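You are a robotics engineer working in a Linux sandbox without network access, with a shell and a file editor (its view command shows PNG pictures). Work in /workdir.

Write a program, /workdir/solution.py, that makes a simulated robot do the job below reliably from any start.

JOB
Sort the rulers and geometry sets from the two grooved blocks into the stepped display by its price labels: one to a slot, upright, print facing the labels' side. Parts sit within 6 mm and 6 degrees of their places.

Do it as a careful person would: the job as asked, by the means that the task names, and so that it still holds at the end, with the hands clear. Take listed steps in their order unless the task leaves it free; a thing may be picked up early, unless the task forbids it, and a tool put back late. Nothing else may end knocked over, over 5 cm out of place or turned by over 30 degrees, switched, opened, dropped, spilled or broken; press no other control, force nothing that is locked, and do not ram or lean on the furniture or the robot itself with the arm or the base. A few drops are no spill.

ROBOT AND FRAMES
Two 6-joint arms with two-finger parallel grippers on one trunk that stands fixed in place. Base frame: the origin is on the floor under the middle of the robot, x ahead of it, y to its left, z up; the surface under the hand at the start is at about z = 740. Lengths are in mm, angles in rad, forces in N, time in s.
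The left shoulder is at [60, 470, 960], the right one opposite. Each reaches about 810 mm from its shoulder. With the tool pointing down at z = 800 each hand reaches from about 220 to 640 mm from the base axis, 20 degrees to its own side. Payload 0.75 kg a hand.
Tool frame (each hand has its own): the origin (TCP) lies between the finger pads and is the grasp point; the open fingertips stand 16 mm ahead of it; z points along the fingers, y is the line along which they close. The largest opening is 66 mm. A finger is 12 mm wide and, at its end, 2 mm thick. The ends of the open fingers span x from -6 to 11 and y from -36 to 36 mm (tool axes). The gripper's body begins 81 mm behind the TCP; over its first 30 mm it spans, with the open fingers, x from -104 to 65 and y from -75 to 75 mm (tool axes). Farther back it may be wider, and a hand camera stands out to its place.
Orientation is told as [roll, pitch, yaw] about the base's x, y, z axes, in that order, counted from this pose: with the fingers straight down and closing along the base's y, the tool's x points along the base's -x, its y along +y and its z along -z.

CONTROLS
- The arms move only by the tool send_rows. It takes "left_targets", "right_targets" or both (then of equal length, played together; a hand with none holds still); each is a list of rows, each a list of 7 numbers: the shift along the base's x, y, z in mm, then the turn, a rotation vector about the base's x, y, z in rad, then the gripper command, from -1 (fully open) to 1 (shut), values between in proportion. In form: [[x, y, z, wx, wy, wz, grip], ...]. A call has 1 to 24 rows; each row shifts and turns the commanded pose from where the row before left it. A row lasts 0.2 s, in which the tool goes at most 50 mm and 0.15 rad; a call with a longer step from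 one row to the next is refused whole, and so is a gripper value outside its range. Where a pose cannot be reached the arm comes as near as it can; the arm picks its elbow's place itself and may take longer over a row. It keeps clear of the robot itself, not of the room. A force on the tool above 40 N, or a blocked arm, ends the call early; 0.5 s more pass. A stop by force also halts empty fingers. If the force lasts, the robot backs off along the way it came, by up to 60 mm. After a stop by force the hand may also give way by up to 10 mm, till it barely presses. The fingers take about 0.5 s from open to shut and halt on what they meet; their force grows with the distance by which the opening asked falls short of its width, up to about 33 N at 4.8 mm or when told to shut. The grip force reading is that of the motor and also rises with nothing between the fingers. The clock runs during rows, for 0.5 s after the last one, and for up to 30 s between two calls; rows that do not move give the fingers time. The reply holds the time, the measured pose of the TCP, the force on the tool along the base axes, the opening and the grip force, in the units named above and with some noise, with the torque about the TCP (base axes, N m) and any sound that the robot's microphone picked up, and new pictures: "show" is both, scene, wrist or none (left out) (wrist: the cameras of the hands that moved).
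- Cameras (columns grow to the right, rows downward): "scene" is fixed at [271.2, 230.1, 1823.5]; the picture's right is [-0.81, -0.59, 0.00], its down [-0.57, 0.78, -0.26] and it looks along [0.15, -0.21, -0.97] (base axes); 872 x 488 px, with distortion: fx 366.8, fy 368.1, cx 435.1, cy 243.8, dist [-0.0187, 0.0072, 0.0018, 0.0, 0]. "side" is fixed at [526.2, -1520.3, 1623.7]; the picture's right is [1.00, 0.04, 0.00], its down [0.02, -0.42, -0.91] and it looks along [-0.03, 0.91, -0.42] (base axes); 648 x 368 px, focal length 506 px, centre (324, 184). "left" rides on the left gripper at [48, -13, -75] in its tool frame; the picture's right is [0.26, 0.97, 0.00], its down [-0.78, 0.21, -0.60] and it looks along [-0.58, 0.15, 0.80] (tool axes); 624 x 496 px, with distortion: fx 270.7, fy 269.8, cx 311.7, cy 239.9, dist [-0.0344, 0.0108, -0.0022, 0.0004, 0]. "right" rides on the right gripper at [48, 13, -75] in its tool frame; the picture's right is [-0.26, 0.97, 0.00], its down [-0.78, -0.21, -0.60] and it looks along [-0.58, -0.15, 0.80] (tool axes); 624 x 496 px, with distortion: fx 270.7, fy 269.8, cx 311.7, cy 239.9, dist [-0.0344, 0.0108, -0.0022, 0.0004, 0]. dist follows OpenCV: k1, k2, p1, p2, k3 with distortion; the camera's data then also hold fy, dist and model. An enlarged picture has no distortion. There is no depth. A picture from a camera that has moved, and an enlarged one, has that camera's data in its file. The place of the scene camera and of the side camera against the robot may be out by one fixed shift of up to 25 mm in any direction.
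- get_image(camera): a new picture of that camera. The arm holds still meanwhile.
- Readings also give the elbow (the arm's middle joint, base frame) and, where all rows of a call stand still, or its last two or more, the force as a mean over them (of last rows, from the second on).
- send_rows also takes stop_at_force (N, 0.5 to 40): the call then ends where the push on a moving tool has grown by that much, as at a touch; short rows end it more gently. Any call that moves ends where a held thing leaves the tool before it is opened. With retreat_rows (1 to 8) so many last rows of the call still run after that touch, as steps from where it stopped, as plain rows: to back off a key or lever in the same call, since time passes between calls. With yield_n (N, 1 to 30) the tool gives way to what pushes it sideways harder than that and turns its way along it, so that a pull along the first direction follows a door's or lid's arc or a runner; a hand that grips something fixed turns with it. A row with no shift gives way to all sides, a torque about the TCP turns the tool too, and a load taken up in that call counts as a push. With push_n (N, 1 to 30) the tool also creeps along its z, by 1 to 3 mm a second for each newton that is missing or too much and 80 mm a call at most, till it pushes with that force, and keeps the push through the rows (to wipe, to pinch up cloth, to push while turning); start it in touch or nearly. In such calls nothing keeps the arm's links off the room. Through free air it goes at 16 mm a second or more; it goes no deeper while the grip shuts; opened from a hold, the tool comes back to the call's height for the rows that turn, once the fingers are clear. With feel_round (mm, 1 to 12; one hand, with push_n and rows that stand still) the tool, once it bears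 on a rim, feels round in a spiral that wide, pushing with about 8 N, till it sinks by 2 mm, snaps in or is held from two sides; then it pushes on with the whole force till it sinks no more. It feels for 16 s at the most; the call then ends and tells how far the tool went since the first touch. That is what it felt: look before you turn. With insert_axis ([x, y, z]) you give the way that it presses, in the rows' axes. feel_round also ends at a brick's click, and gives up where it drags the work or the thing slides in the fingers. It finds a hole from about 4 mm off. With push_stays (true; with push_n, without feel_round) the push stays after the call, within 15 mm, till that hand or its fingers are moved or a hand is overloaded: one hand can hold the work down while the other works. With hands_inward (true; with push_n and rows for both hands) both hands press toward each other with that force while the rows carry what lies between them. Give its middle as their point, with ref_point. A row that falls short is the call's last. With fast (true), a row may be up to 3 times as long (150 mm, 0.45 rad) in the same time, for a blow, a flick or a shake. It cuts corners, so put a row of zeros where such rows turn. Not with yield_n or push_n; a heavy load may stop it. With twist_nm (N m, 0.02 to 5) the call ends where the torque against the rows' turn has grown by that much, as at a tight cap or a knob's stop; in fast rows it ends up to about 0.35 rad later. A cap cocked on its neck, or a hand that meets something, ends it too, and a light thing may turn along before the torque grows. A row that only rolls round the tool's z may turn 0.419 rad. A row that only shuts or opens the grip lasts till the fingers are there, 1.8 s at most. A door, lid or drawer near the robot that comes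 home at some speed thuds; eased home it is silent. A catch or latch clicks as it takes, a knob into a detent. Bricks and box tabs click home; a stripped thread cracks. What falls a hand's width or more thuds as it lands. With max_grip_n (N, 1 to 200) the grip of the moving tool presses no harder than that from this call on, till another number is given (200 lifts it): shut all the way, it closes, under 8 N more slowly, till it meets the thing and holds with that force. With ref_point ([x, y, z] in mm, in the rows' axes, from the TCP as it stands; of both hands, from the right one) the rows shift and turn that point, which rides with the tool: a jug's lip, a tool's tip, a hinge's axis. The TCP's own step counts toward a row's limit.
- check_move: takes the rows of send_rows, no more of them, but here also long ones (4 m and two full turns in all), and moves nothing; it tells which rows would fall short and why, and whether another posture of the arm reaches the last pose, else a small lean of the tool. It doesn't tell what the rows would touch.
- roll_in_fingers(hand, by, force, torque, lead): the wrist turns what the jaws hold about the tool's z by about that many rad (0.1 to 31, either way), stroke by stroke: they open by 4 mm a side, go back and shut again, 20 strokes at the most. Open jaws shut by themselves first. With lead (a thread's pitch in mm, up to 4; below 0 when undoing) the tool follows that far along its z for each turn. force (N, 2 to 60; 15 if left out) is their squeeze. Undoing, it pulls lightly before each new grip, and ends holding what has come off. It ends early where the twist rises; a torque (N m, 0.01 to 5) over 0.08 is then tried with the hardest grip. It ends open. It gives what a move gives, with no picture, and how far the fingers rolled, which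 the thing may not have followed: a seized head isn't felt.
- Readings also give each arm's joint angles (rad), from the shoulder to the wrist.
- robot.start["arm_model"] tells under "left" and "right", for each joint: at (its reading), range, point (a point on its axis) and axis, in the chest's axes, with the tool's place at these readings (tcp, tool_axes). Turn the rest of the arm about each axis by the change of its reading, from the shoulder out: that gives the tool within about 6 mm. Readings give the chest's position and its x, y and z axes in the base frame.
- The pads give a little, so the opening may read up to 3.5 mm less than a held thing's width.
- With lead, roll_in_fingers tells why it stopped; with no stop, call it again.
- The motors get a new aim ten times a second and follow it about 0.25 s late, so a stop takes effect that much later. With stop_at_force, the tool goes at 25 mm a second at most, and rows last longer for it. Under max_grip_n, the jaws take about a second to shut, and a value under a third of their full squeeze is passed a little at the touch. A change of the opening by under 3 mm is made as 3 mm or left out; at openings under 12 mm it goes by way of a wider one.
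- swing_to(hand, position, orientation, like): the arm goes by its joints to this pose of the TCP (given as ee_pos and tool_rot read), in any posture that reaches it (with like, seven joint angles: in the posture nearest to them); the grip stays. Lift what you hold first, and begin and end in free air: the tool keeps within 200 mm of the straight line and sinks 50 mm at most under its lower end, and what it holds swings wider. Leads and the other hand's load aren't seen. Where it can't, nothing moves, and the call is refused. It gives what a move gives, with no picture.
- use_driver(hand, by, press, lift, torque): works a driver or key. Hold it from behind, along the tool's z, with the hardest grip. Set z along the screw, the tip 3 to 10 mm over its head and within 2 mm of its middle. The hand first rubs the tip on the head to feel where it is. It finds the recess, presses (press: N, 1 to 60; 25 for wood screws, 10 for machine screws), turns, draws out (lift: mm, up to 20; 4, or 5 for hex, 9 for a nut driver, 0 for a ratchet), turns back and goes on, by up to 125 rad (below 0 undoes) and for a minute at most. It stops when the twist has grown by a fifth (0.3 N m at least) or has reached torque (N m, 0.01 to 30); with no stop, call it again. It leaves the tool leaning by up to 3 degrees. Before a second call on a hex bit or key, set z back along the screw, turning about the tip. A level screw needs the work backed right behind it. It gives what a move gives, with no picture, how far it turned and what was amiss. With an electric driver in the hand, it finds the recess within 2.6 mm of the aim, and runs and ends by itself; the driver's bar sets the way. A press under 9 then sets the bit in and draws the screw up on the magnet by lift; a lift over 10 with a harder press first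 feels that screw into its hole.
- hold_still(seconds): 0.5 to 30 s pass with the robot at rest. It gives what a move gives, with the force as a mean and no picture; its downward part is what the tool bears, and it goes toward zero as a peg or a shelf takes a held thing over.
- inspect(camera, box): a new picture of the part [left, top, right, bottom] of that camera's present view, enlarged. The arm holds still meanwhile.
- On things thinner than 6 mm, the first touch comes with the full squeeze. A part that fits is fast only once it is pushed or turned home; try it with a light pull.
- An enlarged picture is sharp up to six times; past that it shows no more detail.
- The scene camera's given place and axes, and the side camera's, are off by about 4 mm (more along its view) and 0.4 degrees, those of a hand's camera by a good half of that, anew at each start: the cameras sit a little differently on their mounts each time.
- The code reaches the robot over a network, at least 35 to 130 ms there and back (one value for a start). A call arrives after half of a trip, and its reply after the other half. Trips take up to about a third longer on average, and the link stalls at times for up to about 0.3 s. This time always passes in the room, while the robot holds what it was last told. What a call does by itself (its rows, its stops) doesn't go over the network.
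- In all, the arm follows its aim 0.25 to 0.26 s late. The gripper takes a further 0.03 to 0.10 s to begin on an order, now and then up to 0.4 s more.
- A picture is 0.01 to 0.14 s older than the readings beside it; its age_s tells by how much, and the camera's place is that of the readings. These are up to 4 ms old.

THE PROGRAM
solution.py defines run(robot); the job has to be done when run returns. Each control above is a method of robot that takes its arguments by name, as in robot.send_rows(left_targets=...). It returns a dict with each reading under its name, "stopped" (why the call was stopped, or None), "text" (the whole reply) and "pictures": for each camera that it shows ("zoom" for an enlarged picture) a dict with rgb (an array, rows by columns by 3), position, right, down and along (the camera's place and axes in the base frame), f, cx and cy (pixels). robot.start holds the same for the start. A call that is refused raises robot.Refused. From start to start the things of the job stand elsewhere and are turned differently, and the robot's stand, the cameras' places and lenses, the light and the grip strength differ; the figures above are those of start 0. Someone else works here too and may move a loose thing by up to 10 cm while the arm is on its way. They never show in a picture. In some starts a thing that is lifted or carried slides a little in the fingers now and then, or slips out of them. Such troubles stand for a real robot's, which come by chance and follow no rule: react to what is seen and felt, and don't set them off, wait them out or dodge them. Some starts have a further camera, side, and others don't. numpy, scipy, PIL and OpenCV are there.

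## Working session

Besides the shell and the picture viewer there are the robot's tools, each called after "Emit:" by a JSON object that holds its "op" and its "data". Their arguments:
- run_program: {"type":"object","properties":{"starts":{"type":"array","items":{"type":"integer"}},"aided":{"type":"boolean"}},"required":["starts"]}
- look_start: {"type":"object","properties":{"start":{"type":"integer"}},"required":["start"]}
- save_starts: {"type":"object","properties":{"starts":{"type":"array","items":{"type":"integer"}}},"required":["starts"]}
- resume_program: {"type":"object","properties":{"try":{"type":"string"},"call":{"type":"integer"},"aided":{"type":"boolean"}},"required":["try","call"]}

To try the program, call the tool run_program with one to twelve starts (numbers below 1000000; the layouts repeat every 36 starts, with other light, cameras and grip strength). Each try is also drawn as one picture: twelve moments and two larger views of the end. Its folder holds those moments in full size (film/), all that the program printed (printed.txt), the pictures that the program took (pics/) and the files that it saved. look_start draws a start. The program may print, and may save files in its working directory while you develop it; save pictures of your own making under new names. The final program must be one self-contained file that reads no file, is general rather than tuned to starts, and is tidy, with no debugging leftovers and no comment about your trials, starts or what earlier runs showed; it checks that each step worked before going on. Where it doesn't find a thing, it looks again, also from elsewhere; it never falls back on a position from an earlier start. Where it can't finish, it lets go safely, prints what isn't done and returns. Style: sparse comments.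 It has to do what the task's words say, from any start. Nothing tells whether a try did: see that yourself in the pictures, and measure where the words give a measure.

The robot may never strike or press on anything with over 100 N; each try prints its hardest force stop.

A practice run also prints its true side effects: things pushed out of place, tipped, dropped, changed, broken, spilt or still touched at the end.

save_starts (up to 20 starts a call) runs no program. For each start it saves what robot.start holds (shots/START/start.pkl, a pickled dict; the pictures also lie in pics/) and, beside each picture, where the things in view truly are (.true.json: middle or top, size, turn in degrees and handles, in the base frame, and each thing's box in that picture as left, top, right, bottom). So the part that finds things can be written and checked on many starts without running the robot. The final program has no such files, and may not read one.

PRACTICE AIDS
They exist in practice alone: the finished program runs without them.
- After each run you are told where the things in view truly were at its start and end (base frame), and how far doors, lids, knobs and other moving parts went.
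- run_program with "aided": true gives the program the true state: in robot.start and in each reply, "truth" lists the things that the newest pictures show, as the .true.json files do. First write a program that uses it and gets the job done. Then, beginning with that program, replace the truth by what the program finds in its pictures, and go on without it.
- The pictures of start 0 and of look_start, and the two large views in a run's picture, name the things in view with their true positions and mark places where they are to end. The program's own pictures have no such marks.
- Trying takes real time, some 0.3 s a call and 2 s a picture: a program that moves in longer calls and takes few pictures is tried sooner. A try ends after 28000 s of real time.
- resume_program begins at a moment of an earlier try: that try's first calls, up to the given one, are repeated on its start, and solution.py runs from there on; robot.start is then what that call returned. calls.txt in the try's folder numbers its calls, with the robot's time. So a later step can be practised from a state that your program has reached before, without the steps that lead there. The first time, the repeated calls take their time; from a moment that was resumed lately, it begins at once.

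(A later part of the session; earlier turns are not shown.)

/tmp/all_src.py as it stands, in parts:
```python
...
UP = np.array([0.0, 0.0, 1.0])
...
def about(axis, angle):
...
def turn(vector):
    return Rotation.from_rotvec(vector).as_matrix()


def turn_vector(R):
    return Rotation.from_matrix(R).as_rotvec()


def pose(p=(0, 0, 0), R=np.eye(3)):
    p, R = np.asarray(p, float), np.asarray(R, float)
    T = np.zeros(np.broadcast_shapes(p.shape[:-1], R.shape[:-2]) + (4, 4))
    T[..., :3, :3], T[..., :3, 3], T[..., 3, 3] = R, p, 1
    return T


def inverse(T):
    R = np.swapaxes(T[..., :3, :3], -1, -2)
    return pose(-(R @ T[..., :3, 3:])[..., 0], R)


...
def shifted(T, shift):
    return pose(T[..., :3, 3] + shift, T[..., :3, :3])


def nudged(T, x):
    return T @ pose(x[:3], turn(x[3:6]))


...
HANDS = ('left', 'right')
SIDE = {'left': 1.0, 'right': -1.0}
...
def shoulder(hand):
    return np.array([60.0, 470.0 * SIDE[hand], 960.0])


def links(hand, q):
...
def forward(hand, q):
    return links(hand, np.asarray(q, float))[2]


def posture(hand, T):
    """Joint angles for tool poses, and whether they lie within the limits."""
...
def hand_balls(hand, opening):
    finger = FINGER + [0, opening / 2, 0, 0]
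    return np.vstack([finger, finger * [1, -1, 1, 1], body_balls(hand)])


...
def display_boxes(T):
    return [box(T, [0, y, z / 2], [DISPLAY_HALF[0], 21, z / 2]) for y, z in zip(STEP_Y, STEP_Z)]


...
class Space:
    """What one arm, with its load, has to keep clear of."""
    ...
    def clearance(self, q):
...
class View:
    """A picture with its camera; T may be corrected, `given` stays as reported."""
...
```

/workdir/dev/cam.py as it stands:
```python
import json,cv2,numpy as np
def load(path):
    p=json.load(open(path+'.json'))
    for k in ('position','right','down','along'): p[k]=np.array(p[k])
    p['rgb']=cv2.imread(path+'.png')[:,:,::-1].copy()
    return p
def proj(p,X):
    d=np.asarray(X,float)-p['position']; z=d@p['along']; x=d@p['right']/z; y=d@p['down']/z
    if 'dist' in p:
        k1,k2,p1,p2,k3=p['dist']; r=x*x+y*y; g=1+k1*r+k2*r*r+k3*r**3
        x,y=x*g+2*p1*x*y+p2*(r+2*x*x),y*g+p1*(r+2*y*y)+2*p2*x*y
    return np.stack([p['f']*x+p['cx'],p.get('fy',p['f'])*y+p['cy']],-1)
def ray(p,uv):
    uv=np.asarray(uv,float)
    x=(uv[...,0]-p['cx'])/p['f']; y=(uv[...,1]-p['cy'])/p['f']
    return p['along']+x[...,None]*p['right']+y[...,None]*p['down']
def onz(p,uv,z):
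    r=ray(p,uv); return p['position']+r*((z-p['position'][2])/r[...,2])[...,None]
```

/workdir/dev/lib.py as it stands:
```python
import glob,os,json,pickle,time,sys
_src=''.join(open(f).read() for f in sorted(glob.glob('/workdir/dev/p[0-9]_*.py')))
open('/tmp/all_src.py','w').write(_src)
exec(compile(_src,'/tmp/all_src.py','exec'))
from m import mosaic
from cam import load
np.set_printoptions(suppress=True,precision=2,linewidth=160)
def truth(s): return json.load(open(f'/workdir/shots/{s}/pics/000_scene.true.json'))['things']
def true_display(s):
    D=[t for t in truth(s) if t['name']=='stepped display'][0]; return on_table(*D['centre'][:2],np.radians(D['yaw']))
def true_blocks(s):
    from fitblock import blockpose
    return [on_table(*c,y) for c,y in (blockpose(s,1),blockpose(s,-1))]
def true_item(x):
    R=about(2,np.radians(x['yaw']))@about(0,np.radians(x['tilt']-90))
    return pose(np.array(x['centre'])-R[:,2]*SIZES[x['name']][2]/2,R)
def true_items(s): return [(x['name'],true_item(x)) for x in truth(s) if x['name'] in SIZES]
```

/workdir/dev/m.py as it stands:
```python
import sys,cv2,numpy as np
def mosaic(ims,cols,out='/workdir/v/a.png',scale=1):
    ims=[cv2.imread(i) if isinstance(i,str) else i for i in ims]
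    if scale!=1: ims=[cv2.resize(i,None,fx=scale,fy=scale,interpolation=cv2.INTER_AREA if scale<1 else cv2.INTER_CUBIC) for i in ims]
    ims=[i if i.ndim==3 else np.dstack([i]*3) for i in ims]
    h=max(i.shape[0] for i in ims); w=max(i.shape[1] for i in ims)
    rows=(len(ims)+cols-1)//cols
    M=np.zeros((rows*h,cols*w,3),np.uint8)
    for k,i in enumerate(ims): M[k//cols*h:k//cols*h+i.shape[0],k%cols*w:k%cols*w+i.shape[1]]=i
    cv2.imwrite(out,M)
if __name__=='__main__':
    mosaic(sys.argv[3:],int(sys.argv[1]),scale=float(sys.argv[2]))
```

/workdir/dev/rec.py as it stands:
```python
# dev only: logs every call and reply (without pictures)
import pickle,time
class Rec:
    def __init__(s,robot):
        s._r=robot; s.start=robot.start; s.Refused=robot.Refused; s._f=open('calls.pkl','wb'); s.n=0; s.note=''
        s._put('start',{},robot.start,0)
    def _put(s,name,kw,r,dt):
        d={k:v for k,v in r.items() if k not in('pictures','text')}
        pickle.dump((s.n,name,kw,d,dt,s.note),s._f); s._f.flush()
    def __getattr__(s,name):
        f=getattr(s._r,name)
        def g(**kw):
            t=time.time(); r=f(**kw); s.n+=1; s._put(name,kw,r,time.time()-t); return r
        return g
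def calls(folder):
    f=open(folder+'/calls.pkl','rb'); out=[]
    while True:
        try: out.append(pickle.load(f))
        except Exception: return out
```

```bash
cd /workdir; cat > dev/t6.py <<'EOF'
from lib import *
def axes(h,q):
    s=-SIDE[h]; e,w,T=links(h,q); A=about(2,s*q[0]); U=A@about(1,q[1]); F=U@about(1,q[2]); G=F@about(2,s*q[3])
    return np.array([s*UP,A[:,1],A[:,1],s*F[:,2],G[:,1],s*T[:3,2]]),np.array([shoulder(h),shoulder(h),e,w,w,w])
def grav(h,q):
    e,w,T=links(h,q); ax,pt=axes(h,q); sh=shoulder(h)
    M=[(1,.79,sh+.77*(e-sh)),(2,.32,e+.35*(w-e)),(3,.41,e+.84*(w-e)),(4,.115,w+47*T[:3,2]),(5,.6,w+100*T[:3,2]-10*T[:3,0])]
    return np.array([sum(m*9.81e-3*np.cross(c-pt[j],-UP)@ax[j] for k,m,c in M if k>=j) for j in range(6)])
def data(s,h):
    O=[o for o in pickle.load(open(f'/workdir/runs/011_start{s}/pnp.pkl','rb')) if o['h']==h and o['cov'] is not None and o['share'][0]>.9]
    st=pickle.load(open(f'/workdir/shots/{s}/start.pkl','rb')); m=st['arm_model'][h]
    T0=pose(np.array(m['tcp'])+[0,0,960],Rotation.from_matrix(np.array(m['tool_axes']).T).as_matrix()); M=inverse(T0)@View(st['pictures'][h]).given
    for o in O: o['q']=posture(h,o['given']@inverse(M))[0]; o['tau']=grav(h,o['q'])
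    return O,M
def fit(s,h,basis,verbose=False,O=None):
    O0,M=data(s,h); O=O or O0; D=true_display(s); B=np.array([basis(o) for o in O]); nb=B.shape[2]; Q=np.array([o['q'] for o in O]); TT=np.array([o['T'] for o in O])
    W=np.array([np.linalg.cholesky(np.linalg.inv(o['cov'])).T for o in O])
    def err(x):
        dq=(B*x[12:].reshape(6,nb)).sum(2); C=forward(h,Q+dq)@nudged(M,x[:6]); Dn=nudged(D,x[6:12]); E=inverse(Dn@inverse(D)@TT)@C
        return np.c_[E[:,:3,3],turn_vector(E[:,:3,:3])]
    sp=np.r_[[3]*3,[.01]*3,1,1,1,.003,.003,.01,[.05]*(6*nb)]
    def res(x): return np.r_[np.einsum('nij,nj->ni',W,err(x)).ravel(),x/sp]
    r=least_squares(res,np.zeros(len(sp)),x_scale=sp); e=err(r.x)
    print(s,h,len(O),'rms',np.sqrt((e**2).mean(0))*[1,1,1,57,57,57],'chi',np.sqrt(np.mean(r.fun**2)).round(2))
    if verbose: print(r.x[:6]*[1,1,1,57,57,57],r.x[6:12]*[1,1,1,57,57,57]); print(np.degrees(r.x[12:].reshape(6,nb)).T)
    return O,r.x,e
TS=np.array([1,4,3,.6,.7,.06])
bases={'off':lambda o:np.c_[np.ones(6)],'off+tau':lambda o:np.c_[np.ones(6),o['tau']/TS],
 'off+tau+sign':lambda o:np.c_[np.ones(6),o['tau']/TS,np.tanh(o['tau']/TS*10)],
 'off+tau+q':lambda o:np.c_[np.ones(6),o['tau']/TS,o['q']-[.7,0,1.5,0,1,0]],
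 'off+tau+sincos':lambda o:np.c_[np.ones(6),o['tau']/TS,np.sin(o['q']),np.cos(o['q'])]}
if __name__=='__main__':
  for k,b in bases.items():
    print(k)
    for s in (10,5):
        for h in HANDS: fit(s,h,b,k=='off+tau+sign')
EOF
python dev/t6.py
```

```text
off
10 left 18 rms [0.43 0.6  0.24 0.12 0.09 0.07] chi 4.19
10 right 20 rms [0.46 0.69 0.4  0.11 0.08 0.09] chi 3.73
5 left 20 rms [0.82 0.45 0.29 0.08 0.14 0.07] chi 2.25
5 right 20 rms [0.52 0.28 0.28 0.06 0.11 0.06] chi 2.71
off+tau
10 left 18 rms [0.55 0.78 0.34 0.14 0.12 0.07] chi 3.96
10 right 20 rms [0.45 0.68 0.37 0.1  0.08 0.08] chi 3.55
5 left 20 rms [0.73 0.36 0.22 0.07 0.13 0.06] chi 1.89
5 right 20 rms [0.62 0.31 0.24 0.05 0.12 0.06] chi 2.4
off+tau+sign
10 left 18 rms [0.5  0.76 0.31 0.14 0.11 0.07] chi 3.81
[-0.24 -1.1  -0.15  0.01  0.11 -0.13] [ 1.46  2.    4.58  0.27 -0.3   0.06]
[[ 1.77  0.01 -0.07 -4.4  -0.47  4.45]
 [-0.   -0.08 -0.18 -0.07  0.17  0.06]
 [ 0.    0.01 -0.07  0.06 -0.04 -0.04]]
10 right 20 rms [0.43 0.65 0.34 0.09 0.07 0.08] chi 3.41
[ 3.14 -1.86  1.16 -0.19 -0.07 -0.14] [ 2.57 -1.42  1.62 -0.01 -0.16  0.59]
[[ 0.74 -0.01  0.07 -2.6   0.43  0.73]
 [-0.    0.02 -0.12 -0.02 -0.17 -0.08]
 [-0.   -0.01  0.07  0.05  0.04  0.  ]]
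5 left 20 rms [0.73 0.38 0.24 0.07 0.13 0.07] chi 1.76
[-0.39  0.76 -2.15 -0.15 -0.11  0.01] [ 4.31  4.97 -0.99  0.17  0.17  0.  ]
[[ 0.64  0.14 -0.26 -0.   -1.84 -1.52]
 [ 0.   -0.06  0.16  0.13 -0.05  0.01]
 [-0.    0.14 -0.26  0.02  0.03 -0.04]]
5 right 20 rms [0.58 0.31 0.24 0.05 0.11 0.06] chi 2.32
[-1.47  1.83 -1.27  0.1   0.02  0.06] [-0.97  0.96  1.07  0.11 -0.07  0.59]
[[-0.24  0.16 -0.13  0.48  0.82 -0.33]
 [ 0.   -0.05 -0.29  0.12  0.17  0.02]
 [-0.    0.16 -0.13  0.03 -0.   -0.  ]]
off+tau+q
10 left 18 rms [0.66 1.01 0.48 0.18 0.13 0.09] chi 3.37
10 right 20 rms [0.55 0.71 0.38 0.11 0.08 0.08] chi 2.99
5 left 20 rms [0.76 0.35 0.24 0.06 0.13 0.07] chi 1.77
5 right 20 rms [0.49 0.37 0.26 0.06 0.09 0.05] chi 2.12
off+tau+sincos
10 left 18 rms [0.94 0.86 0.36 0.16 0.17 0.07] chi 2.96
10 right 20 rms [0.6  0.64 0.44 0.1  0.1  0.09] chi 2.79
5 left 20 rms [0.63 0.33 0.24 0.06 0.11 0.05] chi 1.53
5 right 20 rms [0.48 0.41 0.32 0.08 0.09 0.04] chi 1.96
```

```bash
cd /workdir; sed -i 's/^UPPER_ARM = .*/UPPER_ARM = np.array([59.55, 0.0, 300.0])/; s/^FOREARM, HAND_LENGTH = .*/FOREARM, HAND_LENGTH = 300.0, 199.75/' dev/p1_geom.py; cat > dev/t7.py <<'EOF'
from t6 import *
for s in (10,5,12):
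  for h in HANDS:
    O,x,e=fit(s,h,bases['off'],True)
    J=np.array([np.array(o['r'][h+'_joint angles'])[[0,1,3,4,5,6]]-o['q'] for o in O]); print(' joint-derived mrad',J.mean(0)*1000,J.std(0)*1000)
    if (s,h) in((10,'left'),(12,'left')):
        for o,r in zip(O,e): print(o['n'],o['tag'],r*[1,1,1,57,57,57],np.linalg.norm(o['T'][:3,3]-true_display(s)[:3,3]).round())
EOF
python dev/t7.py
```

```text
10 left 18 rms [0.43 0.6  0.24 0.12 0.09 0.07] chi 4.19
[-0.19 -0.84 -0.81  0.    0.11 -0.13] [ 1.    1.39  6.2   0.38 -0.35  0.03]
[[ 1.78 -0.37 -0.13 -4.4  -0.5   4.41]]
 joint-derived mrad [ 0.57  0.44 -0.18  0.24  0.33 -1.64] [1.3  2.27 4.19 2.31 3.9  3.33]
4 view [ 0.34 -0.43 -0.   -0.03 -0.04  0.05] 412.0
6 back1 [ 0.2   0.14  0.1  -0.13 -0.08 -0.02] 402.0
8 back-1 [-0.06 -0.22  0.2   0.08  0.02 -0.03] 410.0
10 view [-0.1  -0.55  0.17 -0.05 -0.03  0.12] 350.0
22 view [-0.95 -0.7   0.38 -0.04  0.13  0.08] 425.0
24 view [ 0.37 -0.7   0.4  -0.1  -0.02 -0.03] 302.0
26 back1 [ 0.13 -0.7   0.26 -0.14 -0.09 -0.02] 303.0
28 back-1 [ 0.31 -0.73  0.13 -0.11  0.   -0.03] 309.0
44 view [ 0.26 -0.57 -0.3  -0.14 -0.1   0.05] 334.0
47 view [ 0.15  0.82 -0.06  0.15  0.03 -0.02] 393.0
49 back1 [-0.03  0.86 -0.01  0.16 -0.    0.04] 389.0
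51 back-1 [-0.33  0.34  0.08  0.07  0.05  0.05] 413.0
54 view [-0.14 -0.13  0.03 -0.03 -0.04  0.13] 334.0
69 view [-1.26 -0.82  0.   -0.16  0.28 -0.05] 373.0
71 back1 [-0.1  -0.07 -0.41 -0.06 -0.06 -0.02] 351.0
73 back-1 [ 0.31 -0.6   0.05 -0.1  -0.    0.01] 375.0
75 view [ 0.32 -0.98 -0.21 -0.24 -0.13  0.16] 309.0
87 view [ 0.1  -0.26  0.48  0.02  0.02  0.01] 317.0
10 right 20 rms [0.46 0.69 0.4  0.11 0.08 0.09] chi 3.73
[ 3.09 -1.8   1.18 -0.16 -0.05 -0.13] [ 2.01 -1.06  1.66  0.02 -0.13  0.65]
[[ 0.72  0.09 -0.1  -2.58  0.39  0.65]]
 joint-derived mrad [-0.03 -1.27  3.49 -1.6  -2.12  1.19] [0.82 1.06 2.14 3.08 1.95 3.87]
5 left 20 rms [0.82 0.45 0.29 0.08 0.14 0.07] chi 2.26
[-0.27  1.34 -2.88 -0.15 -0.13 -0.01] [ 4.57  5.29  2.84  0.4  -0.   -0.03]
[[ 0.64 -0.11 -0.33 -0.   -1.75 -1.55]]
 joint-derived mrad [ 0.15 -0.65  0.66  1.18  0.19 -1.26] [0.78 1.08 2.   1.78 1.1  2.16]
5 right 20 rms [0.52 0.28 0.28 0.06 0.11 0.06] chi 2.7
[-1.55  2.03 -1.77  0.08  0.02  0.06] [-1.45  1.34  6.27  0.31  0.21  0.58]
[[-0.24 -0.28 -0.4   0.51  0.83 -0.34]]
 joint-derived mrad [-0.44 -1.84  2.81  0.73 -0.07 -0.34] [0.97 1.47 2.34 2.23 1.89 1.95]
12 left 20 rms [0.59 0.56 0.36 0.1  0.09 0.1 ] chi 4.51
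[-0.52 -2.55  1.54  0.    0.07  0.2 ] [ 4.15 -4.74  1.37  0.01  0.    0.95]
[[-0.18 -0.05 -0.11 -0.88  2.29 -2.56]]
 joint-derived mrad [-0.9   0.52 -0.75  1.01 -1.29 -1.38] [1.86 2.03 2.91 1.99 2.28 1.66]
4 view [ 0.11 -0.42  0.09 -0.09  0.07 -0.01] 400.0
6 back1 [ 0.04 -0.65  0.19 -0.19  0.14 -0.07] 402.0
8 back-1 [ 0.24 -0.41 -0.19  0.    0.04 -0.13] 408.0
10 view [-0.15  0.17  0.2  -0.03 -0.02 -0.02] 349.0
22 view [ 0.18 -0.24 -0.03 -0.1   0.   -0.04] 358.0
24 view [-0.63 -0.94  0.02 -0.03  0.02  0.12] 424.0
26 back1 [-0.75 -0.75 -0.22 -0.09  0.11  0.12] 412.0
28 back-1 [-1.31 -0.47  0.82 -0.06  0.13  0.08] 430.0
31 view [-0.07  0.24 -0.56  0.03  0.04 -0.09] 294.0
43 view [-0.54 -0.11 -0.19 -0.15  0.05 -0.04] 322.0
47 view [-0.26 -0.34 -0.31 -0.09  0.08  0.  ] 295.0
49 back1 [-0.28 -0.55 -0.4  -0.09  0.13  0.06] 282.0
51 back-1 [-0.38 -0.15 -0.05 -0.13  0.1  -0.02] 295.0
53 view [-0.65  1.4  -0.52  0.2   0.04  0.06] 437.0
65 view [-0.65 -1.    0.09 -0.16 -0.04  0.15] 306.0
67 view [-0.48  0.14 -0.65  0.05 -0.    0.08] 413.0
69 back1 [-0.67  0.22 -0.12 -0.02  0.11  0.16] 400.0
71 back-1 [-1.06  0.4  -0.41  0.04  0.09  0.19] 416.0
74 view [ 0.13 -0.32  0.06 -0.01  0.08 -0.  ] 387.0
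86 view [-0.97 -0.19 -0.48 -0.02  0.16  0.11] 351.0
12 right 19 rms [1.6  0.92 0.47 0.13 0.22 0.12] chi 6.81
[-3.45 -0.6   1.71 -0.14  0.05  0.18] [-0.67 -0.55 -6.37  0.34 -0.23  0.47]
[[-1.55  0.36 -0.1   3.84  0.8   0.14]]
 joint-derived mrad [ 1.75  0.7  -0.12 -1.39  1.83 -0.31] [0.9  2.58 4.24 1.27 3.85 1.75]
```

```bash
cd /workdir; cat > dev/t8.py <<'EOF'
from t6 import *
def chain(h,q,g):
    s=-SIDE[h]; T=pose(shoulder(h)+g[0:3],turn(np.r_[g[3:5],0]))@pose(R=about(2,s*q[:,0]))@pose([g[5],0,0],about(0,g[6])@about(1,q[:,1]))@pose(UPPER_ARM+[0,g[7],g[8]],about(0,g[9])@about(2,g[10])@about(1,q[:,2]))
    return T@pose([g[11],0,300+g[12]],about(0,g[13])@about(2,s*q[:,3]))@pose([g[14],0,0],about(0,g[15])@about(1,q[:,4]))@pose([g[16],g[17],HAND_LENGTH],about(0,g[18])@about(2,s*q[:,5]))
GS=np.array([3,3,3,.005,.005,2,.005,2,2,.005,.005,2,2,.005,2,.005,2,2,.005])
def fit2(s,basis,gmask,scale=False,verbose=True,floor=(0.0,0.0)):
    D=true_display(s); dat={h:data(s,h) for h in HANDS}
    if s==12: dat={h:([o for o in dat[h][0] if o['n']<N12],dat[h][1]) for h in HANDS}
    pre={}
    for h,(O,M) in dat.items():
        pre[h]=(np.array([basis(o) for o in O]),np.array([o['q'] for o in O]),np.array([o['T'] for o in O]),np.array([np.linalg.cholesky(np.linalg.inv(o['cov']+np.diag([floor[0]]*3+[floor[1]]*3)**2)).T for o in O]),M)
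    nb=pre['left'][0].shape[2]; one=np.r_[[2]*3,[.005]*3,GS*gmask+1e-9,.01 if scale else 1e-9,np.tile([.04]+[.01]*(nb-1),6)]; sp=np.r_[.5,.5,.1,1e-4,1e-4,.007,one,one]
    def err(x,h):
        B,Q,TT,W,M=pre[h]; y=x[6:].reshape(2,-1)[HANDS.index(h)]
        C=chain(h,Q+(B*y[26:].reshape(6,nb)).sum(2),y[6:25])@nudged(M,y[:6]); Dn=nudged(D,x[:6]); T=Dn@inverse(D)@TT
        T=shifted(T,T[:,:3,2]*y[25]*((Dn[:3,3]+[0,0,70]-T[:,:3,3])*T[:,:3,2]).sum(1)[:,None]); E=inverse(T)@C
        return np.c_[E[:,:3,3],turn_vector(E[:,:3,:3])]
    r=least_squares(lambda z:np.r_[np.concatenate([np.einsum('nij,nj->ni',pre[h][3],err(z*sp,h)).ravel() for h in HANDS]),z],np.zeros(len(sp))); x=r.x*sp
    print(s,'chi',np.sqrt(np.mean(r.fun**2)).round(2),*[np.sqrt((err(x,h)**2).mean(0))*[1,1,1,57,57,57] for h in HANDS],x[:6]*[1,1,1,57,57,57])
    if verbose:
        for y in x[6:].reshape(2,-1): print('  mount',y[:6]*[1,1,1,57,57,57],'geom',(y[6:25]*np.where(GS<1,57,1))[gmask>0].round(1),'scale%',(y[25]*100).round(2),'\n  ',np.degrees(y[26:].reshape(6,nb)).T.tolist().__repr__()[:0],*np.degrees(y[26:].reshape(6,nb)).T)
N12=150
if __name__=='__main__':
  for name,b,g,sc in (('off',bases['off'],np.zeros(19),False),('off+scale',bases['off'],np.zeros(19),True),('tau+sign',bases['off+tau+sign'],np.zeros(19),False),('off+geom',bases['off'],np.ones(19),False)):
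    print(name)
    for s in (10,5): fit2(s,b,g,sc)
EOF
python dev/t8.py
```

```text
off
10 chi 4.39 [1.64 0.85 0.39 0.14 0.28 0.13] [0.79 0.94 0.51 0.15 0.13 0.09] [ 1.66 -0.31  0.71 -0.01 -0.03  0.24]
  mount [-0.01 -0.55 -0.54  0.06  0.02 -0.08] geom [] scale% 0.0 
    [ 1.9   0.28 -0.23 -4.39 -0.57  4.79]
  mount [ 3.32 -2.24  1.61 -0.18 -0.07 -0.11] geom [] scale% -0.0 
    [ 0.66  0.15 -0.13 -2.54  0.36  0.94]
5 chi 3.0 [1.   0.77 0.52 0.17 0.16 0.13] [0.68 0.74 0.5  0.13 0.13 0.06] [3.61 5.26 1.36 0.03 0.   0.08]
  mount [-0.38  1.6  -2.92 -0.12 -0.1  -0.04] geom [] scale% -0.0 
    [ 0.55  0.1  -0.38 -0.   -1.75 -1.49]
  mount [-1.43  2.06 -2.47  0.01  0.01  0.03] geom [] scale% -0.0 
    [-0.76  0.24 -0.5   0.52  0.82 -0.22]
off+scale
10 chi 4.36 [1.62 0.85 0.39 0.14 0.27 0.13] [0.81 0.89 0.52 0.14 0.14 0.09] [ 1.75 -0.41  0.74 -0.01 -0.03  0.22]
  mount [-0.02 -0.52 -0.72  0.06  0.02 -0.08] geom [] scale% -0.06 
    [ 1.92  0.28 -0.24 -4.39 -0.56  4.79]
  mount [ 3.31 -2.42  2.55 -0.22 -0.07 -0.11] geom [] scale% 0.39 
    [ 0.66  0.14 -0.12 -2.55  0.37  0.97]
5 chi 2.99 [1.   0.77 0.53 0.17 0.16 0.13] [0.69 0.69 0.44 0.11 0.13 0.06] [3.57 5.29 1.35 0.03 0.   0.08]
  mount [-0.39  1.63 -3.06 -0.11 -0.1  -0.04] geom [] scale% -0.05 
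    [ 0.54  0.1  -0.38 -0.   -1.75 -1.49]
  mount [-1.43  2.15 -2.9   0.03  0.01  0.03] geom [] scale% -0.19 
    [-0.76  0.25 -0.52  0.52  0.82 -0.23]
tau+sign
10 chi 3.65 [0.97 1.02 0.42 0.17 0.18 0.09] [0.62 0.68 0.38 0.11 0.11 0.08] [ 2.16  1.09  0.02 -0.01 -0.03  0.12]
  mount [-0.19 -1.48  0.75  0.03  0.04 -0.05] geom [] scale% -0.0 
    [ 1.88  0.56 -0.2  -4.39 -0.54  4.66] [-0.   -0.16 -0.21  0.14  0.24  0.22] [-0.    0.04 -0.01  0.   -0.03 -0.1 ]
  mount [ 3.29 -2.51  1.78 -0.24 -0.1  -0.12] geom [] scale% 0.0 
    [ 0.58  0.44 -0.03 -2.59  0.43  1.03] [ 0.   -0.08 -0.22 -0.11  0.1  -0.1 ] [-0.    0.03 -0.    0.07 -0.06  0.02]
5 chi 2.3 [0.83 0.65 0.35 0.13 0.13 0.09] [0.83 0.59 0.34 0.11 0.15 0.05] [3.28 5.36 0.22 0.02 0.01 0.12]
  mount [-0.24  1.08 -2.35 -0.11 -0.11 -0.05] geom [] scale% 0.0 
    [ 0.52  0.04 -0.38  0.   -1.82 -1.49] [ 0.   -0.01  0.13  0.14 -0.05  0.02] [ 0.    0.   -0.02  0.02  0.03 -0.06]
  mount [-1.16  1.71 -0.95  0.11 -0.01  0.01] geom [] scale% -0.0 
    [-0.74  0.16 -0.12  0.47  0.79 -0.26] [ 0.   -0.01 -0.26  0.24  0.14 -0.04] [-0.    0.01 -0.01  0.03  0.02  0.03]
off+geom
10 chi 3.1 [0.8  1.03 0.36 0.19 0.15 0.14] [0.38 0.71 0.36 0.1  0.09 0.07] [ 0.06  0.3  -0.    0.   -0.    0.26]
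  mount [ 0.22 -1.97  1.36 -0.02  0.04 -0.06] geom [-6.7  2.   4.3  0.8  0.3  0.  -0.4 -2.3  0.5  0.   0.2  0.7  5.2  0.   2.5  0.1  0.1  1.6  0.1] scale% 0.0 
    [ 1.58 -0.5  -0.38 -4.53 -0.42  4.53]
  mount [ 2.99 -2.82  3.23 -0.12 -0.07 -0.11] geom [-3.6  1.5  0.   0.3 -0.1  0.7  0.1  1.8  2.5  0.1 -0.5  1.5 -0.3 -0.4 -0.2  0.2  0.   1.4 -0.1] scale% 0.0 
    [ 0.45  0.55 -0.32 -2.65  0.4   0.53]
5 chi 1.83 [0.53 0.24 0.19 0.05 0.08 0.05] [0.51 0.26 0.34 0.04 0.1  0.05] [ 0.04  0.31 -0.    0.    0.    0.28]
  mount [-0.57  1.28 -2.67 -0.13 -0.07 -0.01] geom [-6.2  2.3  0.2  0.1  0.4  0.9  0.  -0.3 -0.3  0.  -0.  -0.1 -0.2  0.   0.2  0.1  0.5  0.6  0.1] scale% 0.0 
    [ 0.26 -0.29 -0.27  0.08 -1.82 -1.54]
  mount [-1.33  0.51  0.64  0.1   0.    0.03] geom [-4.9 -0.8  0.3 -0.1  0.1  1.7  0.1  0.   1.7  0.  -0.1  2.1  1.7 -0.1 -2.3  0.1  2.5 -0.1 -0. ] scale% -0.0 
    [-0.52 -0.11 -0.39  0.53  0.8  -0.29]
```

```bash
cd /workdir; cat > dev/t9.py <<'EOF'
from t6 import *
from rec import calls
O,x,e=fit(12,'right',bases['off'])
for o,r in zip(O,e): print(o['n'],o['tag'],(r*[1,1,1,57,57,57]).round(1),end=' | ')
s=12; D=true_display(s)
boxes=display_boxes(D)
print()
for n,name,kw,r,dt,_ in calls('/workdir/runs/011_start12'):
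    if name!='send_rows': continue
    h='left' if 'left_targets' in kw else 'right'; q=np.array(r[h+'_joint angles'])[[0,1,3,4,5,6]]
    c=Space(h,hand_balls(h,66),boxes).clearance(q)[0]
    if c<45 or r['stopped'] or dt>2.5*(len(kw[h+'_targets'])*.2+.5): print(n,h,c.round(),r['stopped'],len(kw[h+'_targets']),round(dt,1),r[h+'_force'])
EOF
python dev/t9.py
```

```text
12 right 19 rms [1.6  0.92 0.47 0.13 0.22 0.12] chi 6.81
89 view [-2.  -1.4 -0.4 -0.1  0.3  0.1] | 91 back1 [-2.4 -1.6 -0.7 -0.1  0.2  0.1] | 93 back-1 [-2.  -1.3  0.1 -0.1  0.3  0.1] | 95 view [-1.5 -0.   0.1  0.   0.2  0.1] | 107 view [-0.2 -0.2 -0.1 -0.1  0.   0.2] | 109 view [ 0.3 -0.9 -0.5 -0.2 -0.1 -0. ] | 113 back-1 [ 0.5 -0.8 -0.2 -0.1 -0.1  0.1] | 115 view [-0.1 -0.5  0.3 -0.   0.  -0. ] | 127 view [-0.4  0.  -0.2 -0.1  0.   0.2] | 129 view [-0.4 -0.1  0.7  0.1  0.1  0.1] | 131 back1 [-0.8 -0.9  0.5 -0.   0.2  0.1] | 133 back-1 [-0.6 -0.   0.7  0.1  0.1  0.1] | 137 view [-1.  -1.1  0.4 -0.2  0.2 -0.1] | 151 view [-2.6  1.5  0.2  0.3  0.3  0. ] | 153 view [-3.1  0.6 -0.5  0.1  0.4 -0.1] | 155 back1 [-2.9  1.   0.2  0.1  0.3  0. ] | 157 back-1 [-2.5  1.   0.   0.1  0.3  0. ] | 160 view [ 0.1  0.9 -0.2 -0.1  0.2 -0.2] | 172 view [-0.3 -0.7 -1.2 -0.2  0.3 -0.1] | 
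73 left 70.0 None 1 1.8 [15.9, -4.1, 1.0]
99 right 42.0 None 1 1.0 [3.4, 9.1, -0.3]
100 right 37.0 None 1 0.8 [0.5, 2.1, 5.1]
101 right 25.0 None 1 0.8 [0.7, -0.3, 3.7]
102 right 26.0 None 1 0.9 [3.0, 8.6, 1.8]
103 right 24.0 None 1 1.0 [2.5, 5.7, 0.3]
104 right 23.0 None 1 0.8 [2.3, 4.1, 4.1]
105 right 23.0 None 1 1.8 [-2.5, -10.3, -0.2]
140 right 45.0 None 1 0.8 [-1.0, -3.5, 2.6]
141 right 36.0 None 1 0.6 [-0.7, 0.2, 3.3]
142 right 30.0 None 1 0.6 [-2.0, -13.9, 2.9]
143 right 14.0 None 1 0.7 [1.2, 2.1, 3.6]
144 right 8.0 None 1 1.0 [1.2, -1.3, 8.0]
145 right 7.0 None 1 1.7 [8.4, 16.4, 7.8]
146 right 7.0 None 1 1.6 [7.1, 17.3, 12.8]
147 right 7.0 None 1 1.9 [10.7, 19.9, 13.3]
```

```bash
cd /workdir; cat > dev/t10.py <<'EOF'
from t6 import *
from rec import calls
np.set_printoptions(precision=1)
rows=[]
for s in (10,5,12):
    C=calls(f'/workdir/runs/011_start{s}'); st=C[0][3]
    aim={h:pose(st[h+'_ee_pos'],Rotation.from_euler('xyz',st[h+'_tool_rot']).as_matrix()@TOOL_DOWN) for h in HANDS}; prev={}
    for n,name,kw,r,dt,_ in C:
        if name!='send_rows': prev={}; continue
        h='left' if 'left_targets' in kw else 'right'
        for x in kw[h+'_targets']: aim[h]=pose(aim[h][:3,3]+x[:3],turn(x[3:6])@aim[h][:3,:3])
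        q=np.array(r[h+'_joint angles'])[[0,1,3,4,5,6]]; u=posture(h,aim[h])[0]; ax,pt=axes(h,q); T=forward(h,q)
        tau=(np.cross(ax,(T[:3,3]-pt)/1000)@r[h+'_force'])+ax@r[h+'_wrist_torque']
        cur=dict(s=s,h=h,n=n,q=q,u=u,tau=tau,g=grav(h,q),k=len(kw[h+'_targets']),prev=prev.get(h),zero=np.abs(kw[h+'_targets'][0][:6]).max()<1e-9,dp=np.array(r[h+'_ee_pos'])-aim[h][:3,3]); prev[h]=cur
        if not(s==12 and 142<n<149): rows.append(cur)
pickle.dump(rows,open('/tmp/rows.pkl','wb'))
for r in [r for r in rows if r['s']==10 and (10<=r['n']<=21 or 96<=r['n']<=107)]:
    p=r['prev'] or r; print(r['n'],'du',(r['u']-p['u'])*1e3,'dq',((r['q']-p['q'])*1e3).round(),'q-u',((r['q']-r['u'])*1e3).round(),'tau',np.round(r['tau']*10))
S=[r for r in rows if r['prev'] and r['k']==1]
for j in range(6):
    x=np.array([(r['u']-r['prev']['u']-r['q']+r['prev']['q'])[j] for r in S]); y=np.array([(r['tau']-r['prev']['tau'])[j] for r in S]); k=x@y/(x@x)
    t=np.array([r['tau'][j] for r in rows])
    print(j,'kp %.1f corr %.2f resid mrad %.1f'%(k,np.corrcoef(x,y)[0,1],(y/k-x).std()*1e3),'tau pct %.2f %.2f'%tuple(np.percentile(t,[3,97])))
EOF
python dev/t10.py
```

```text
11 du [0. 0. 0. 0. 0. 0.] dq [0. 0. 0. 0. 0. 0.] q-u [ -6.   9. -21.  10.  37.  -7.] tau [ 8.  5. 40. -5. 23. -0.]
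12 du [0. 0. 0. 0. 0. 0.] dq [0. 0. 0. 0. 0. 0.] q-u [ -6.   9. -21.  10.  37.  -7.] tau [13.  6. 41. -4. 24. -0.]
13 du [ -7.1  -5.2  -2.5  -2.8 -12.9 -15.4] dq [-1.  0. -4. -6. -4. -4.] q-u [ -0.  15. -22.   6.  46.   4.] tau [13.  9. 34.  1. 24.  1.]
14 du [ -0.2   8.8   0.1  -2.9 -12.3  -2.3] dq [-4.  4.  0.  0. -8. -8.] q-u [ -4.  10. -22.   9.  50.  -1.] tau [11.  2. 31. -1. 25.  0.]
15 du [ -2.3 -11.1   1.3   1.2   3.   -2.2] dq [-2.  0.  0.  2. -6. -9.] q-u [ -4.  21. -23.  10.  41.  -8.] tau [ -1. -11. -21.   2.  -8.  -0.]
16 du [ -3.4  -3.3  -2.7 -13.3  -3.  -13.5] dq [ -3.   0.   0.  -3.  -3. -12.] q-u [ -3.  24. -21.  21.  41.  -7.] tau [2. 4. 9. 1. 5. 1.]
17 du [ -8.  -12.7  -5.3   5.4  -2.7   4. ] dq [-7.  0. -2. -4. -2.  3.] q-u [ -2.  37. -17.  11.  41.  -8.] tau [ 4. 23. 24. -4.  8. -0.]
18 du [ 5.7  1.4  2.8 -5.7  6.4  0.3] dq [ 0.  0.  0. -2.  0.  0.] q-u [ -8.  35. -20.  15.  35.  -8.] tau [-6. 15. -3. -1. -8. -0.]
19 du [  0.2 -17.3  -7.7  -5.6   0.6   8.5] dq [ 0. -9. -3. -3.  2.  0.] q-u [ -8.  44. -16.  17.  36. -16.] tau [-3. 40. 24. -5. -2. -0.]
20 du [-6.2 -5.9 -2.7 18.  -1.8 -4.5] dq [-4. -3. -5. 14.  3.  5.] q-u [ -6.  47. -18.  13.  41.  -7.] tau [ 3. 34. 17. -3. -4. -0.]
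21 du [ 790.1  154.8 -332.6 -981.2  534.5 1386.4] dq [ 788.  106. -330. -969.  505. 1365.] q-u [ -8.  -2. -15.  26.  12. -28.] tau [-23.   7.  43.   4.  31.  -0.]
97 du [0. 0. 0. 0. 0. 0.] dq [0. 0. 0. 0. 0. 0.] q-u [ -7. -23.  14.  24. -12. -26.] tau [ -2. -29. -24.  -4.  -1.   1.]
98 du [0. 0. 0. 0. 0. 0.] dq [0. 0. 0. 0. 0. 0.] q-u [ -7. -23.  14.  24. -12. -26.] tau [ -3. -28. -19.  -3.   1.   1.]
99 du [  0.1 -11.6  -7.8   2.9  20.9  -8.6] dq [  0.   0.   0.  11.  14. -19.] q-u [ -7. -11.  21.  32. -19. -36.] tau [-1.  8. 13.  2.  3. -0.]
100 du [  4.8  14.3 -12.   -2.1   3.2   2.1] dq [  3.   0.  -2. -11.   1.  12.] q-u [ -9. -26.  31.  23. -21. -26.] tau [-21.   4.  42.   6.  23.   1.]
101 du [  4.7  21.4 -13.2  13.   -6.4  -6.9] dq [  2.  19. -16.  11.   0.  -9.] q-u [-12. -28.  29.  21. -14. -28.] tau [-16.   5.  44.   4.  25.  -1.]
102 du [  1.1  -9.3  -8.5   6.6  -0.8 -11.3] dq [  2.   2. -12.  16.   0. -15.] q-u [-11. -17.  25.  31. -14. -32.] tau [-18.  14.  45.   4.  22.  -1.]
103 du [  4.2   1.2   0.5  -3.3 -13.5   1.1] dq [ 7.  0.  0. -7. -8.  3.] q-u [ -8. -18.  25.  27.  -8. -30.] tau [-15.  -0.  31.   4.  22.   1.]
104 du [  0.4 -13.9  -7.4   2.   -4.   -2.2] dq [ 0.  0. -7.  3. -6. -3.] q-u [ -8.  -4.  25.  28. -10. -31.] tau [-3. 21. 37.  5. 16. -0.]
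105 du [ 2.4  4.   9.5 13.9 -3.2  5.7] dq [ 1.  0.  0. 10. -3.  5.] q-u [-10.  -8.  16.  24. -10. -32.] tau [-2.  2. -1. -2.  2. -1.]
106 du [ -1.2  -2.9 -10.5  13.9   0.5   0.2] dq [  0.   0.  -3.  23.   0. -11.] q-u [ -9.  -5.  23.  33. -11. -43.] tau [-10.  16.  28.   4.  11.   0.]
107 du [   44.2   323.3  -412.9  -189.    310.8 -2252.3] dq [   49.   330.  -452.  -178.   354. -2248.] q-u [ -4.   1. -16.  44.  33. -38.] tau [-33.  -5.  40.   7.  36.   1.]
0 kp -63.8 corr -0.15 resid mrad 16.9 tau pct -2.40 2.40
1 kp -85.4 corr -0.60 resid mrad 14.2 tau pct -2.91 4.02
2 kp -344.6 corr -0.63 resid mrad 6.0 tau pct -4.52 5.30
3 kp -31.7 corr -0.37 resid mrad 14.6 tau pct -0.79 0.91
4 kp -95.7 corr -0.25 resid mrad 16.3 tau pct -4.01 3.98
5 kp -2.6 corr -0.18 resid mrad 31.1 tau pct -0.11 0.12
```

```bash
cd /workdir; cat > dev/t11.py <<'EOF'
from t6 import *
np.set_printoptions(precision=1)
rows=pickle.load(open('/tmp/rows.pkl','rb'))
for r in [r for r in rows if r['s']==10 and r['k']>5][:26]:
    A,B=forward(r['h'],r['u']),forward(r['h'],r['q'])
    print(r['n'],r['h'][0],r['dp'],(turn_vector(B[:3,:3]@A[:3,:3].T)*1e3).round(),'q-u',((r['q']-r['u'])*1e3).round(),'g',np.round(r['g']*10),'q',r['q'])
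# regression of q-u on gravity and last direction
for h in HANDS:
  for s in (10,5):
    S=[r for r in rows if r['s']==s and r['h']==h]
    for j in range(6):
        X=np.array([[1,r['g'][j]] for r in S]); y=np.array([(r['q']-r['u'])[j] for r in S])*1e3
        c=np.linalg.lstsq(X,y,rcond=None)[0]; print(c,(y-X@c).std().round(1),end=' | ')
    print()
EOF
python dev/t11.py
```

```text
1 l [ 1.8 -4.9  1.7] [1. 7. 9.] q-u [ -8.  19. -20.   7.   4.   2.] g [ 0. 26. 35.  0.  1.  0.] q [ 1.3 -0.3  1.8  0.   1.7  0.4]
2 r [1.  0.6 4. ] [ -7.  14. -10.] q-u [-12.  10. -20.  12.  21.   0.] g [ 0. 25. 35.  0.  0.  0.] q [ 1.3 -0.4  1.8  0.   1.7  0.4]
3 l [ 0.6 -1.   9.2] [-9.  8. -8.] q-u [-10. -12. -20.  56.  15. -60.] g [ 0. 34. 37.  1.  4. -0.] q [ 1.  -0.2  2.2 -0.5  0.6  0.3]
5 l [ -2.5   1.2 -11. ] [21. 34. -5.] q-u [ -7.  18.   4.  46.   4. -42.] g [ 0. 35. 36.  1.  4. -0.] q [ 1.  -0.2  2.2 -0.5  0.5  0.3]
7 l [2.5 0.7 8.2] [-16.  -5. -11.] q-u [-17. -15.  -6.  41. -10. -53.] g [ 0. 34. 37.  1.  4. -0.] q [ 0.9 -0.2  2.2 -0.5  0.5  0.3]
9 l [-1.2 -0.2  2.1] [-1. 23. -9.] q-u [ -4.   8. -20.   8.  35.  -2.] g [ 0. 63. 35. -3.  1. -0.] q [ 0.4  0.3  1.6  0.4  1.  -1.5]
21 l [-0.5  0.5  2.9] [-2. 26. -8.] q-u [ -8.  -2. -15.  26.  12. -28.] g [ 0. 68. 35.  3.  0. -0.] q [ 1.2  0.4  1.2 -0.6  1.5 -0.2]
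23 l [ -0.4   4.  -10.6] [28.  3. -6.] q-u [ -3.  18.  13. -13.  -2.   4.] g [ 0. 57. 27.  3. -3.  0.] q [ 1.2  0.3  2.  -1.4  0.8  2.2]
29 l [-1.8  1.5  1.1] [ 5. 27.  3.] q-u [ -3.  -7.  -9.  35.   7. -33.] g [ 0. 71. 32.  4. -1. -0.] q [ 1.2  0.5  1.5 -1.   1.1 -1. ]
30 l [-1.   1.2  1.1] [24.  4. 15.] q-u [  4.  15. -29.   4.  40. -13.] g [ 0. 78. 33.  4. -1.  0.] q [ 1.2  0.6  1.2 -0.8  1.3 -2.7]
42 l [ -3.5   1.4 -19.1] [ 21.  60. -11.] q-u [ -4.  54. -24.   8.  36.  -6.] g [ 0. 79. 33. -3. -1.  0.] q [ 0.5  0.6  1.2  0.3  1.4 -1.4]
43 l [ -0.4  -0.6 -19.3] [  1.  45. -12.] q-u [ -1.  48. -14.   7.  18.  -4.] g [ 0. 79. 34. -5. -1.  0.] q [ 0.2  0.6  1.2  0.8  1.4 -1. ]
45 l [  3.1   1.9 -19.9] [30. 40.  6.] q-u [ -0.  42. -12. -21.   9.  17.] g [ 0. 74. 35. -3.  0. -0.] q [0.3 0.5 1.2 0.7 1.4 1.7]
48 l [  1.4  -2.  -19.8] [39. 60. -2.] q-u [ 10.  54. -36. -28.  34.  39.] g [ 0. 74. 35. -4.  0. -0.] q [0.3 0.5 1.2 0.7 1.4 2.2]
50 l [3.6 2.2 2.2] [28. -1. 10.] q-u [  3.  11. -38. -33.  18.  32.] g [ 0. 72. 35. -3.  1. -0.] q [0.3 0.4 1.1 0.7 1.4 2.2]
52 l [  1.2   1.5 -11.1] [13. 30.  2.] q-u [ -9.  26.  -8.  27.   7. -25.] g [ 0. 56. 35.  2.  3. -0.] q [ 0.8  0.2  1.9 -0.4  0.7  0.6]
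53 l [ 2.1  2.1 -6.5] [24. 39. -2.] q-u [ -20.   15.  -19.  136.    9. -143.] g [ 0. 47. 33.  1.  3. -0.] q [ 0.9  0.   2.1 -0.8  0.4 -0.1]
65 l [3.4 1.7 1.7] [22. 16. 15.] q-u [ -6.  27. -53.   5.  52. -16.] g [ 0. 69. 36.  2.  1.  0.] q [ 1.   0.4  1.1 -0.5  1.4 -2.3]
67 l [0.5 0.  3.2] [-8.  5. -4.] q-u [ -6.   2. -12.  10.  12.  -6.] g [ 0. 74. 36. -2.  1.  0.] q [ 0.6  0.5  1.1  0.3  1.4 -0.2]
68 l [-0.4 -0.   1.2] [  9. -11.   5.] q-u [  5.  -8.   6. -13. -10.   6.] g [ 0. 77. 35. -4.  0.  0.] q [0.4 0.5 1.1 0.7 1.5 1.1]
70 l [ -1.4  -2.4 -21.2] [25. 44. 10.] q-u [ 8. 30. 15. -8. -8. 18.] g [ 0. 78. 35. -4.  0.  0.] q [0.4 0.6 1.1 0.7 1.5 1.1]
72 l [2.4 1.6 3.5] [  7. -16.  18.] q-u [ -1. -11.   4. -13. -15.  10.] g [ 0. 77. 35. -4.  0.  0.] q [0.4 0.5 1.1 0.7 1.5 1.1]
74 l [-0.7  1.6  2.2] [-5. 22. 14.] q-u [-7.  1. -3. 12. 15. 15.] g [ 0. 81. 35. -3.  1.  0.] q [ 0.4  0.6  1.   0.5  1.4 -0.4]
86 l [-0.6  1.2 -0.5] [ 5. 30.  5.] q-u [ -7.   4. -18.  29.  18. -25.] g [ 0. 84. 34.  4. -0. -0.] q [ 1.2  0.7  1.  -0.7  1.4 -0.8]
88 l [ 4.9 -4.2  0.7] [-1.  2. -4.] q-u [-15.  17. -17.   2.   0. -19.] g [ 0. 26. 35.  0.  1.  0.] q [ 1.3 -0.3  1.8  0.   1.7  0.4]
89 r [-2.5 -2.7  1. ] [-2.  2.  8.] q-u [  2. -12.  13.   4.   0.  -6.] g [ 0. 66. 37.  2.  3.  0.] q [ 1.1  0.3  1.2 -0.3  1.2  1.4]
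[-5.3  0. ] 6.8 | [-1.2  3.1] 17.5 | [16.5 -9.5] 12.8 | [26.9 34.9] 43.8 | [ 20.7 -27.7] 16.9 | [ -29.  1182.2] 38.1 | 
[-5.7  0. ] 6.1 | [-0.8  2.1] 16.9 | [-15.7   3.9] 12.2 | [28.8 26.6] 42.1 | [ 16.7 -11.6] 17.3 | [ -33.5 1225.7] 30.8 | 
[-0.3  0. ] 6.3 | [-16.2   3.2] 22.2 | [-38.4  11.6] 19.3 | [ 22.8 -29.2] 30.5 | [ 12.1 -42.8] 17.2 | [-28.  729.6] 24.6 | 
[2.9 0. ] 5.5 | [8.3 1.4] 19.8 | [-27.1   1.9] 19.7 | [-35.3 163.8] 53.0 | [19.  16.8] 17.6 | [-2.8 72.4] 64.3 | 
```

```bash
cd /workdir; cat > dev/t12.py <<'EOF'
from t6 import *
np.set_printoptions(precision=1)
L=pickle.load(open('runs/008_start10/log.pkl','rb'))
for k,(t,ts,qa,q,F,j) in enumerate(L):
    j=np.array(j)[[0,1,3,4,5,6]]; ax,pt=axes('right',j); e,w,T=links('right',j)
    if (4<=k<36 or 54<=k<86) and k%2==0 or t=='hold': print(t,((j-qa)*1e3)[:3].round(),'tcp',np.cross(ax,(T[:3,3]-pt)/1000)[:3]@F,'wrist',np.cross(ax,(w-pt)/1000)[:3]@F)
EOF
python dev/t12.py
```

```text
hold [ -8.  19. -13.] tcp [-0.3 -0.5 -4.4] wrist [ 0.   2.5 -1.5]
hold [ -8.  17. -11.] tcp [ 0.2 -0.2 -3.8] wrist [ 0.5  2.4 -1.1]
hold [-8. 17. -9.] tcp [-0.2  0.2 -3.1] wrist [ 0.1  2.5 -0.7]
step [-13.  11. -12.] tcp [-1.  -0.9 -4.4] wrist [-0.7  1.8 -1.7]
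step [-5. -2. -8.] tcp [-0.3 -0.7 -2.8] wrist [-0.1  1.  -1.1]
step [-12. -14.  -8.] tcp [-0.3 -1.6 -2. ] wrist [-0.2 -1.  -1.5]
step [-12. -19.   1.] tcp [-0.4 -0.9 -0.1] wrist [-0.4 -1.4 -0.6]
step [ -7. -14.   8.] tcp [0.6 1.1 3.9] wrist [ 0.3 -1.1  1.7]
step [-9. -2.  6.] tcp [0.2 1.3 3.5] wrist [-0.1 -0.4  1.8]
step [-7. 10.  2.] tcp [0.4 2.  2.8] wrist [0.3 1.  1.9]
step [-9. 18.  2.] tcp [ 0.2  1.6 -0. ] wrist [0.3 2.6 0.9]
step [-6. 27. -5.] tcp [0.5 2.7 1.6] wrist [0.5 3.  1.9]
step [-8. 27. -5.] tcp [0.4 2.5 1.4] wrist [0.4 2.9 1.7]
step [-6. 27. -4.] tcp [0.4 1.8 0.3] wrist [0.4 2.6 1.1]
step [-8. 28. -6.] tcp [ 0.3  1.9 -0.1] wrist [0.3 3.  1. ]
step [-12.  23. -18.] tcp [ 0.2  0.6 -1.6] wrist [ 0.2  2.1 -0.1]
step [-11.  11. -14.] tcp [-0.7 -1.  -3.9] wrist [-0.5  1.4 -1.5]
step [-15.  -1. -18.] tcp [-0.6 -1.5 -2.6] wrist [-0.4 -0.3 -1.5]
step [-13. -11. -16.] tcp [ 0.  -1.8 -1.7] wrist [ 0.  -1.4 -1.4]
hold [-11.   6.  -5.] tcp [0.  0.8 0.8] wrist [-0.   0.6  0.6]
hold [-11.   6.  -7.] tcp [0.2 0.8 0.7] wrist [0.2 0.7 0.6]
hold [-11.   5.  -8.] tcp [-0.   0.3  0.1] wrist [-0.   0.3  0.2]
hold [-13.   3. -10.] tcp [-0.   0.2 -0.1] wrist [-0.   0.4  0.1]
hold [ 0. -8. 20.] tcp [ 3.6 -0.9  2.6] wrist [ 0.6 -2.6  0.8]
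hold [ 0. -7. 18.] tcp [ 2.4 -1.1  1.7] wrist [ 0.  -2.4  0.4]
hold [ 0. -7. 16.] tcp [ 2.7 -1.2  1.5] wrist [ 0.4 -2.4  0.3]
step [-4. -6. 12.] tcp [ 0.8 -1.3  0.7] wrist [-0.6 -2.  -0. ]
step [-4. -9. 14.] tcp [-0.7 -3.2 -2.7] wrist [-0.1 -2.2 -1.8]
step [-2. -9.  9.] tcp [-1.5 -3.  -2.4] wrist [-0.8 -2.2 -1.6]
step [ -2. -12.  14.] tcp [ 0.2 -2.3 -1.5] wrist [ 0.2 -1.9 -1.1]
step [ 1. -3. 16.] tcp [ 1.8 -1.8  0.7] wrist [-0.  -2.6 -0.1]
step [-1.  9. 28.] tcp [-0.1  0.6  0.6] wrist [-0.3  0.4  0.4]
step [ 1. 21. 30.] tcp [0.4 2.9 2.4] wrist [-0.1  2.1  1.6]
step [ 3. 31. 16.] tcp [-1.8  2.6  0. ] wrist [-0.2  3.1  0.6]
step [ 1. 38. 19.] tcp [-0.6  4.4  2.3] wrist [-0.   4.   1.9]
step [ 2. 34. 19.] tcp [-1.7  3.3  0. ] wrist [0.3 4.1 0.8]
step [ 0. 34. 15.] tcp [-2.9  2.  -2.2] wrist [ 0.4  3.9 -0.3]
step [-2. 44.  1.] tcp [-0.9  3.6  1.7] wrist [-0.2  3.3  1.5]
step [-2. 37.  9.] tcp [-3.8  1.9 -2.1] wrist [-0.5  3.7 -0.3]
step [-2. 23.  3.] tcp [-2.8  0.5 -2.5] wrist [-0.1  2.3 -0.8]
step [-7. 11.  8.] tcp [-1.8 -1.1 -2.9] wrist [ 0.1  0.4 -1.3]
step [-6. -1. 14.] tcp [1.1 0.3 1.6] wrist [-0.2 -0.7  0.7]
hold [-1. 10.  9.] tcp [1.8 0.1 1.2] wrist [ 0.6 -0.6  0.5]
hold [-1. 10.  9.] tcp [1.1 0.3 1. ] wrist [ 0.2 -0.3  0.4]
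hold [-3. 10.  7.] tcp [0.6 0.1 0.6] wrist [ 0.1 -0.2  0.2]
hold [-3. 12.  5.] tcp [ 0.5 -0.3 -0.1] wrist [ 0.3 -0.4 -0.1]
```

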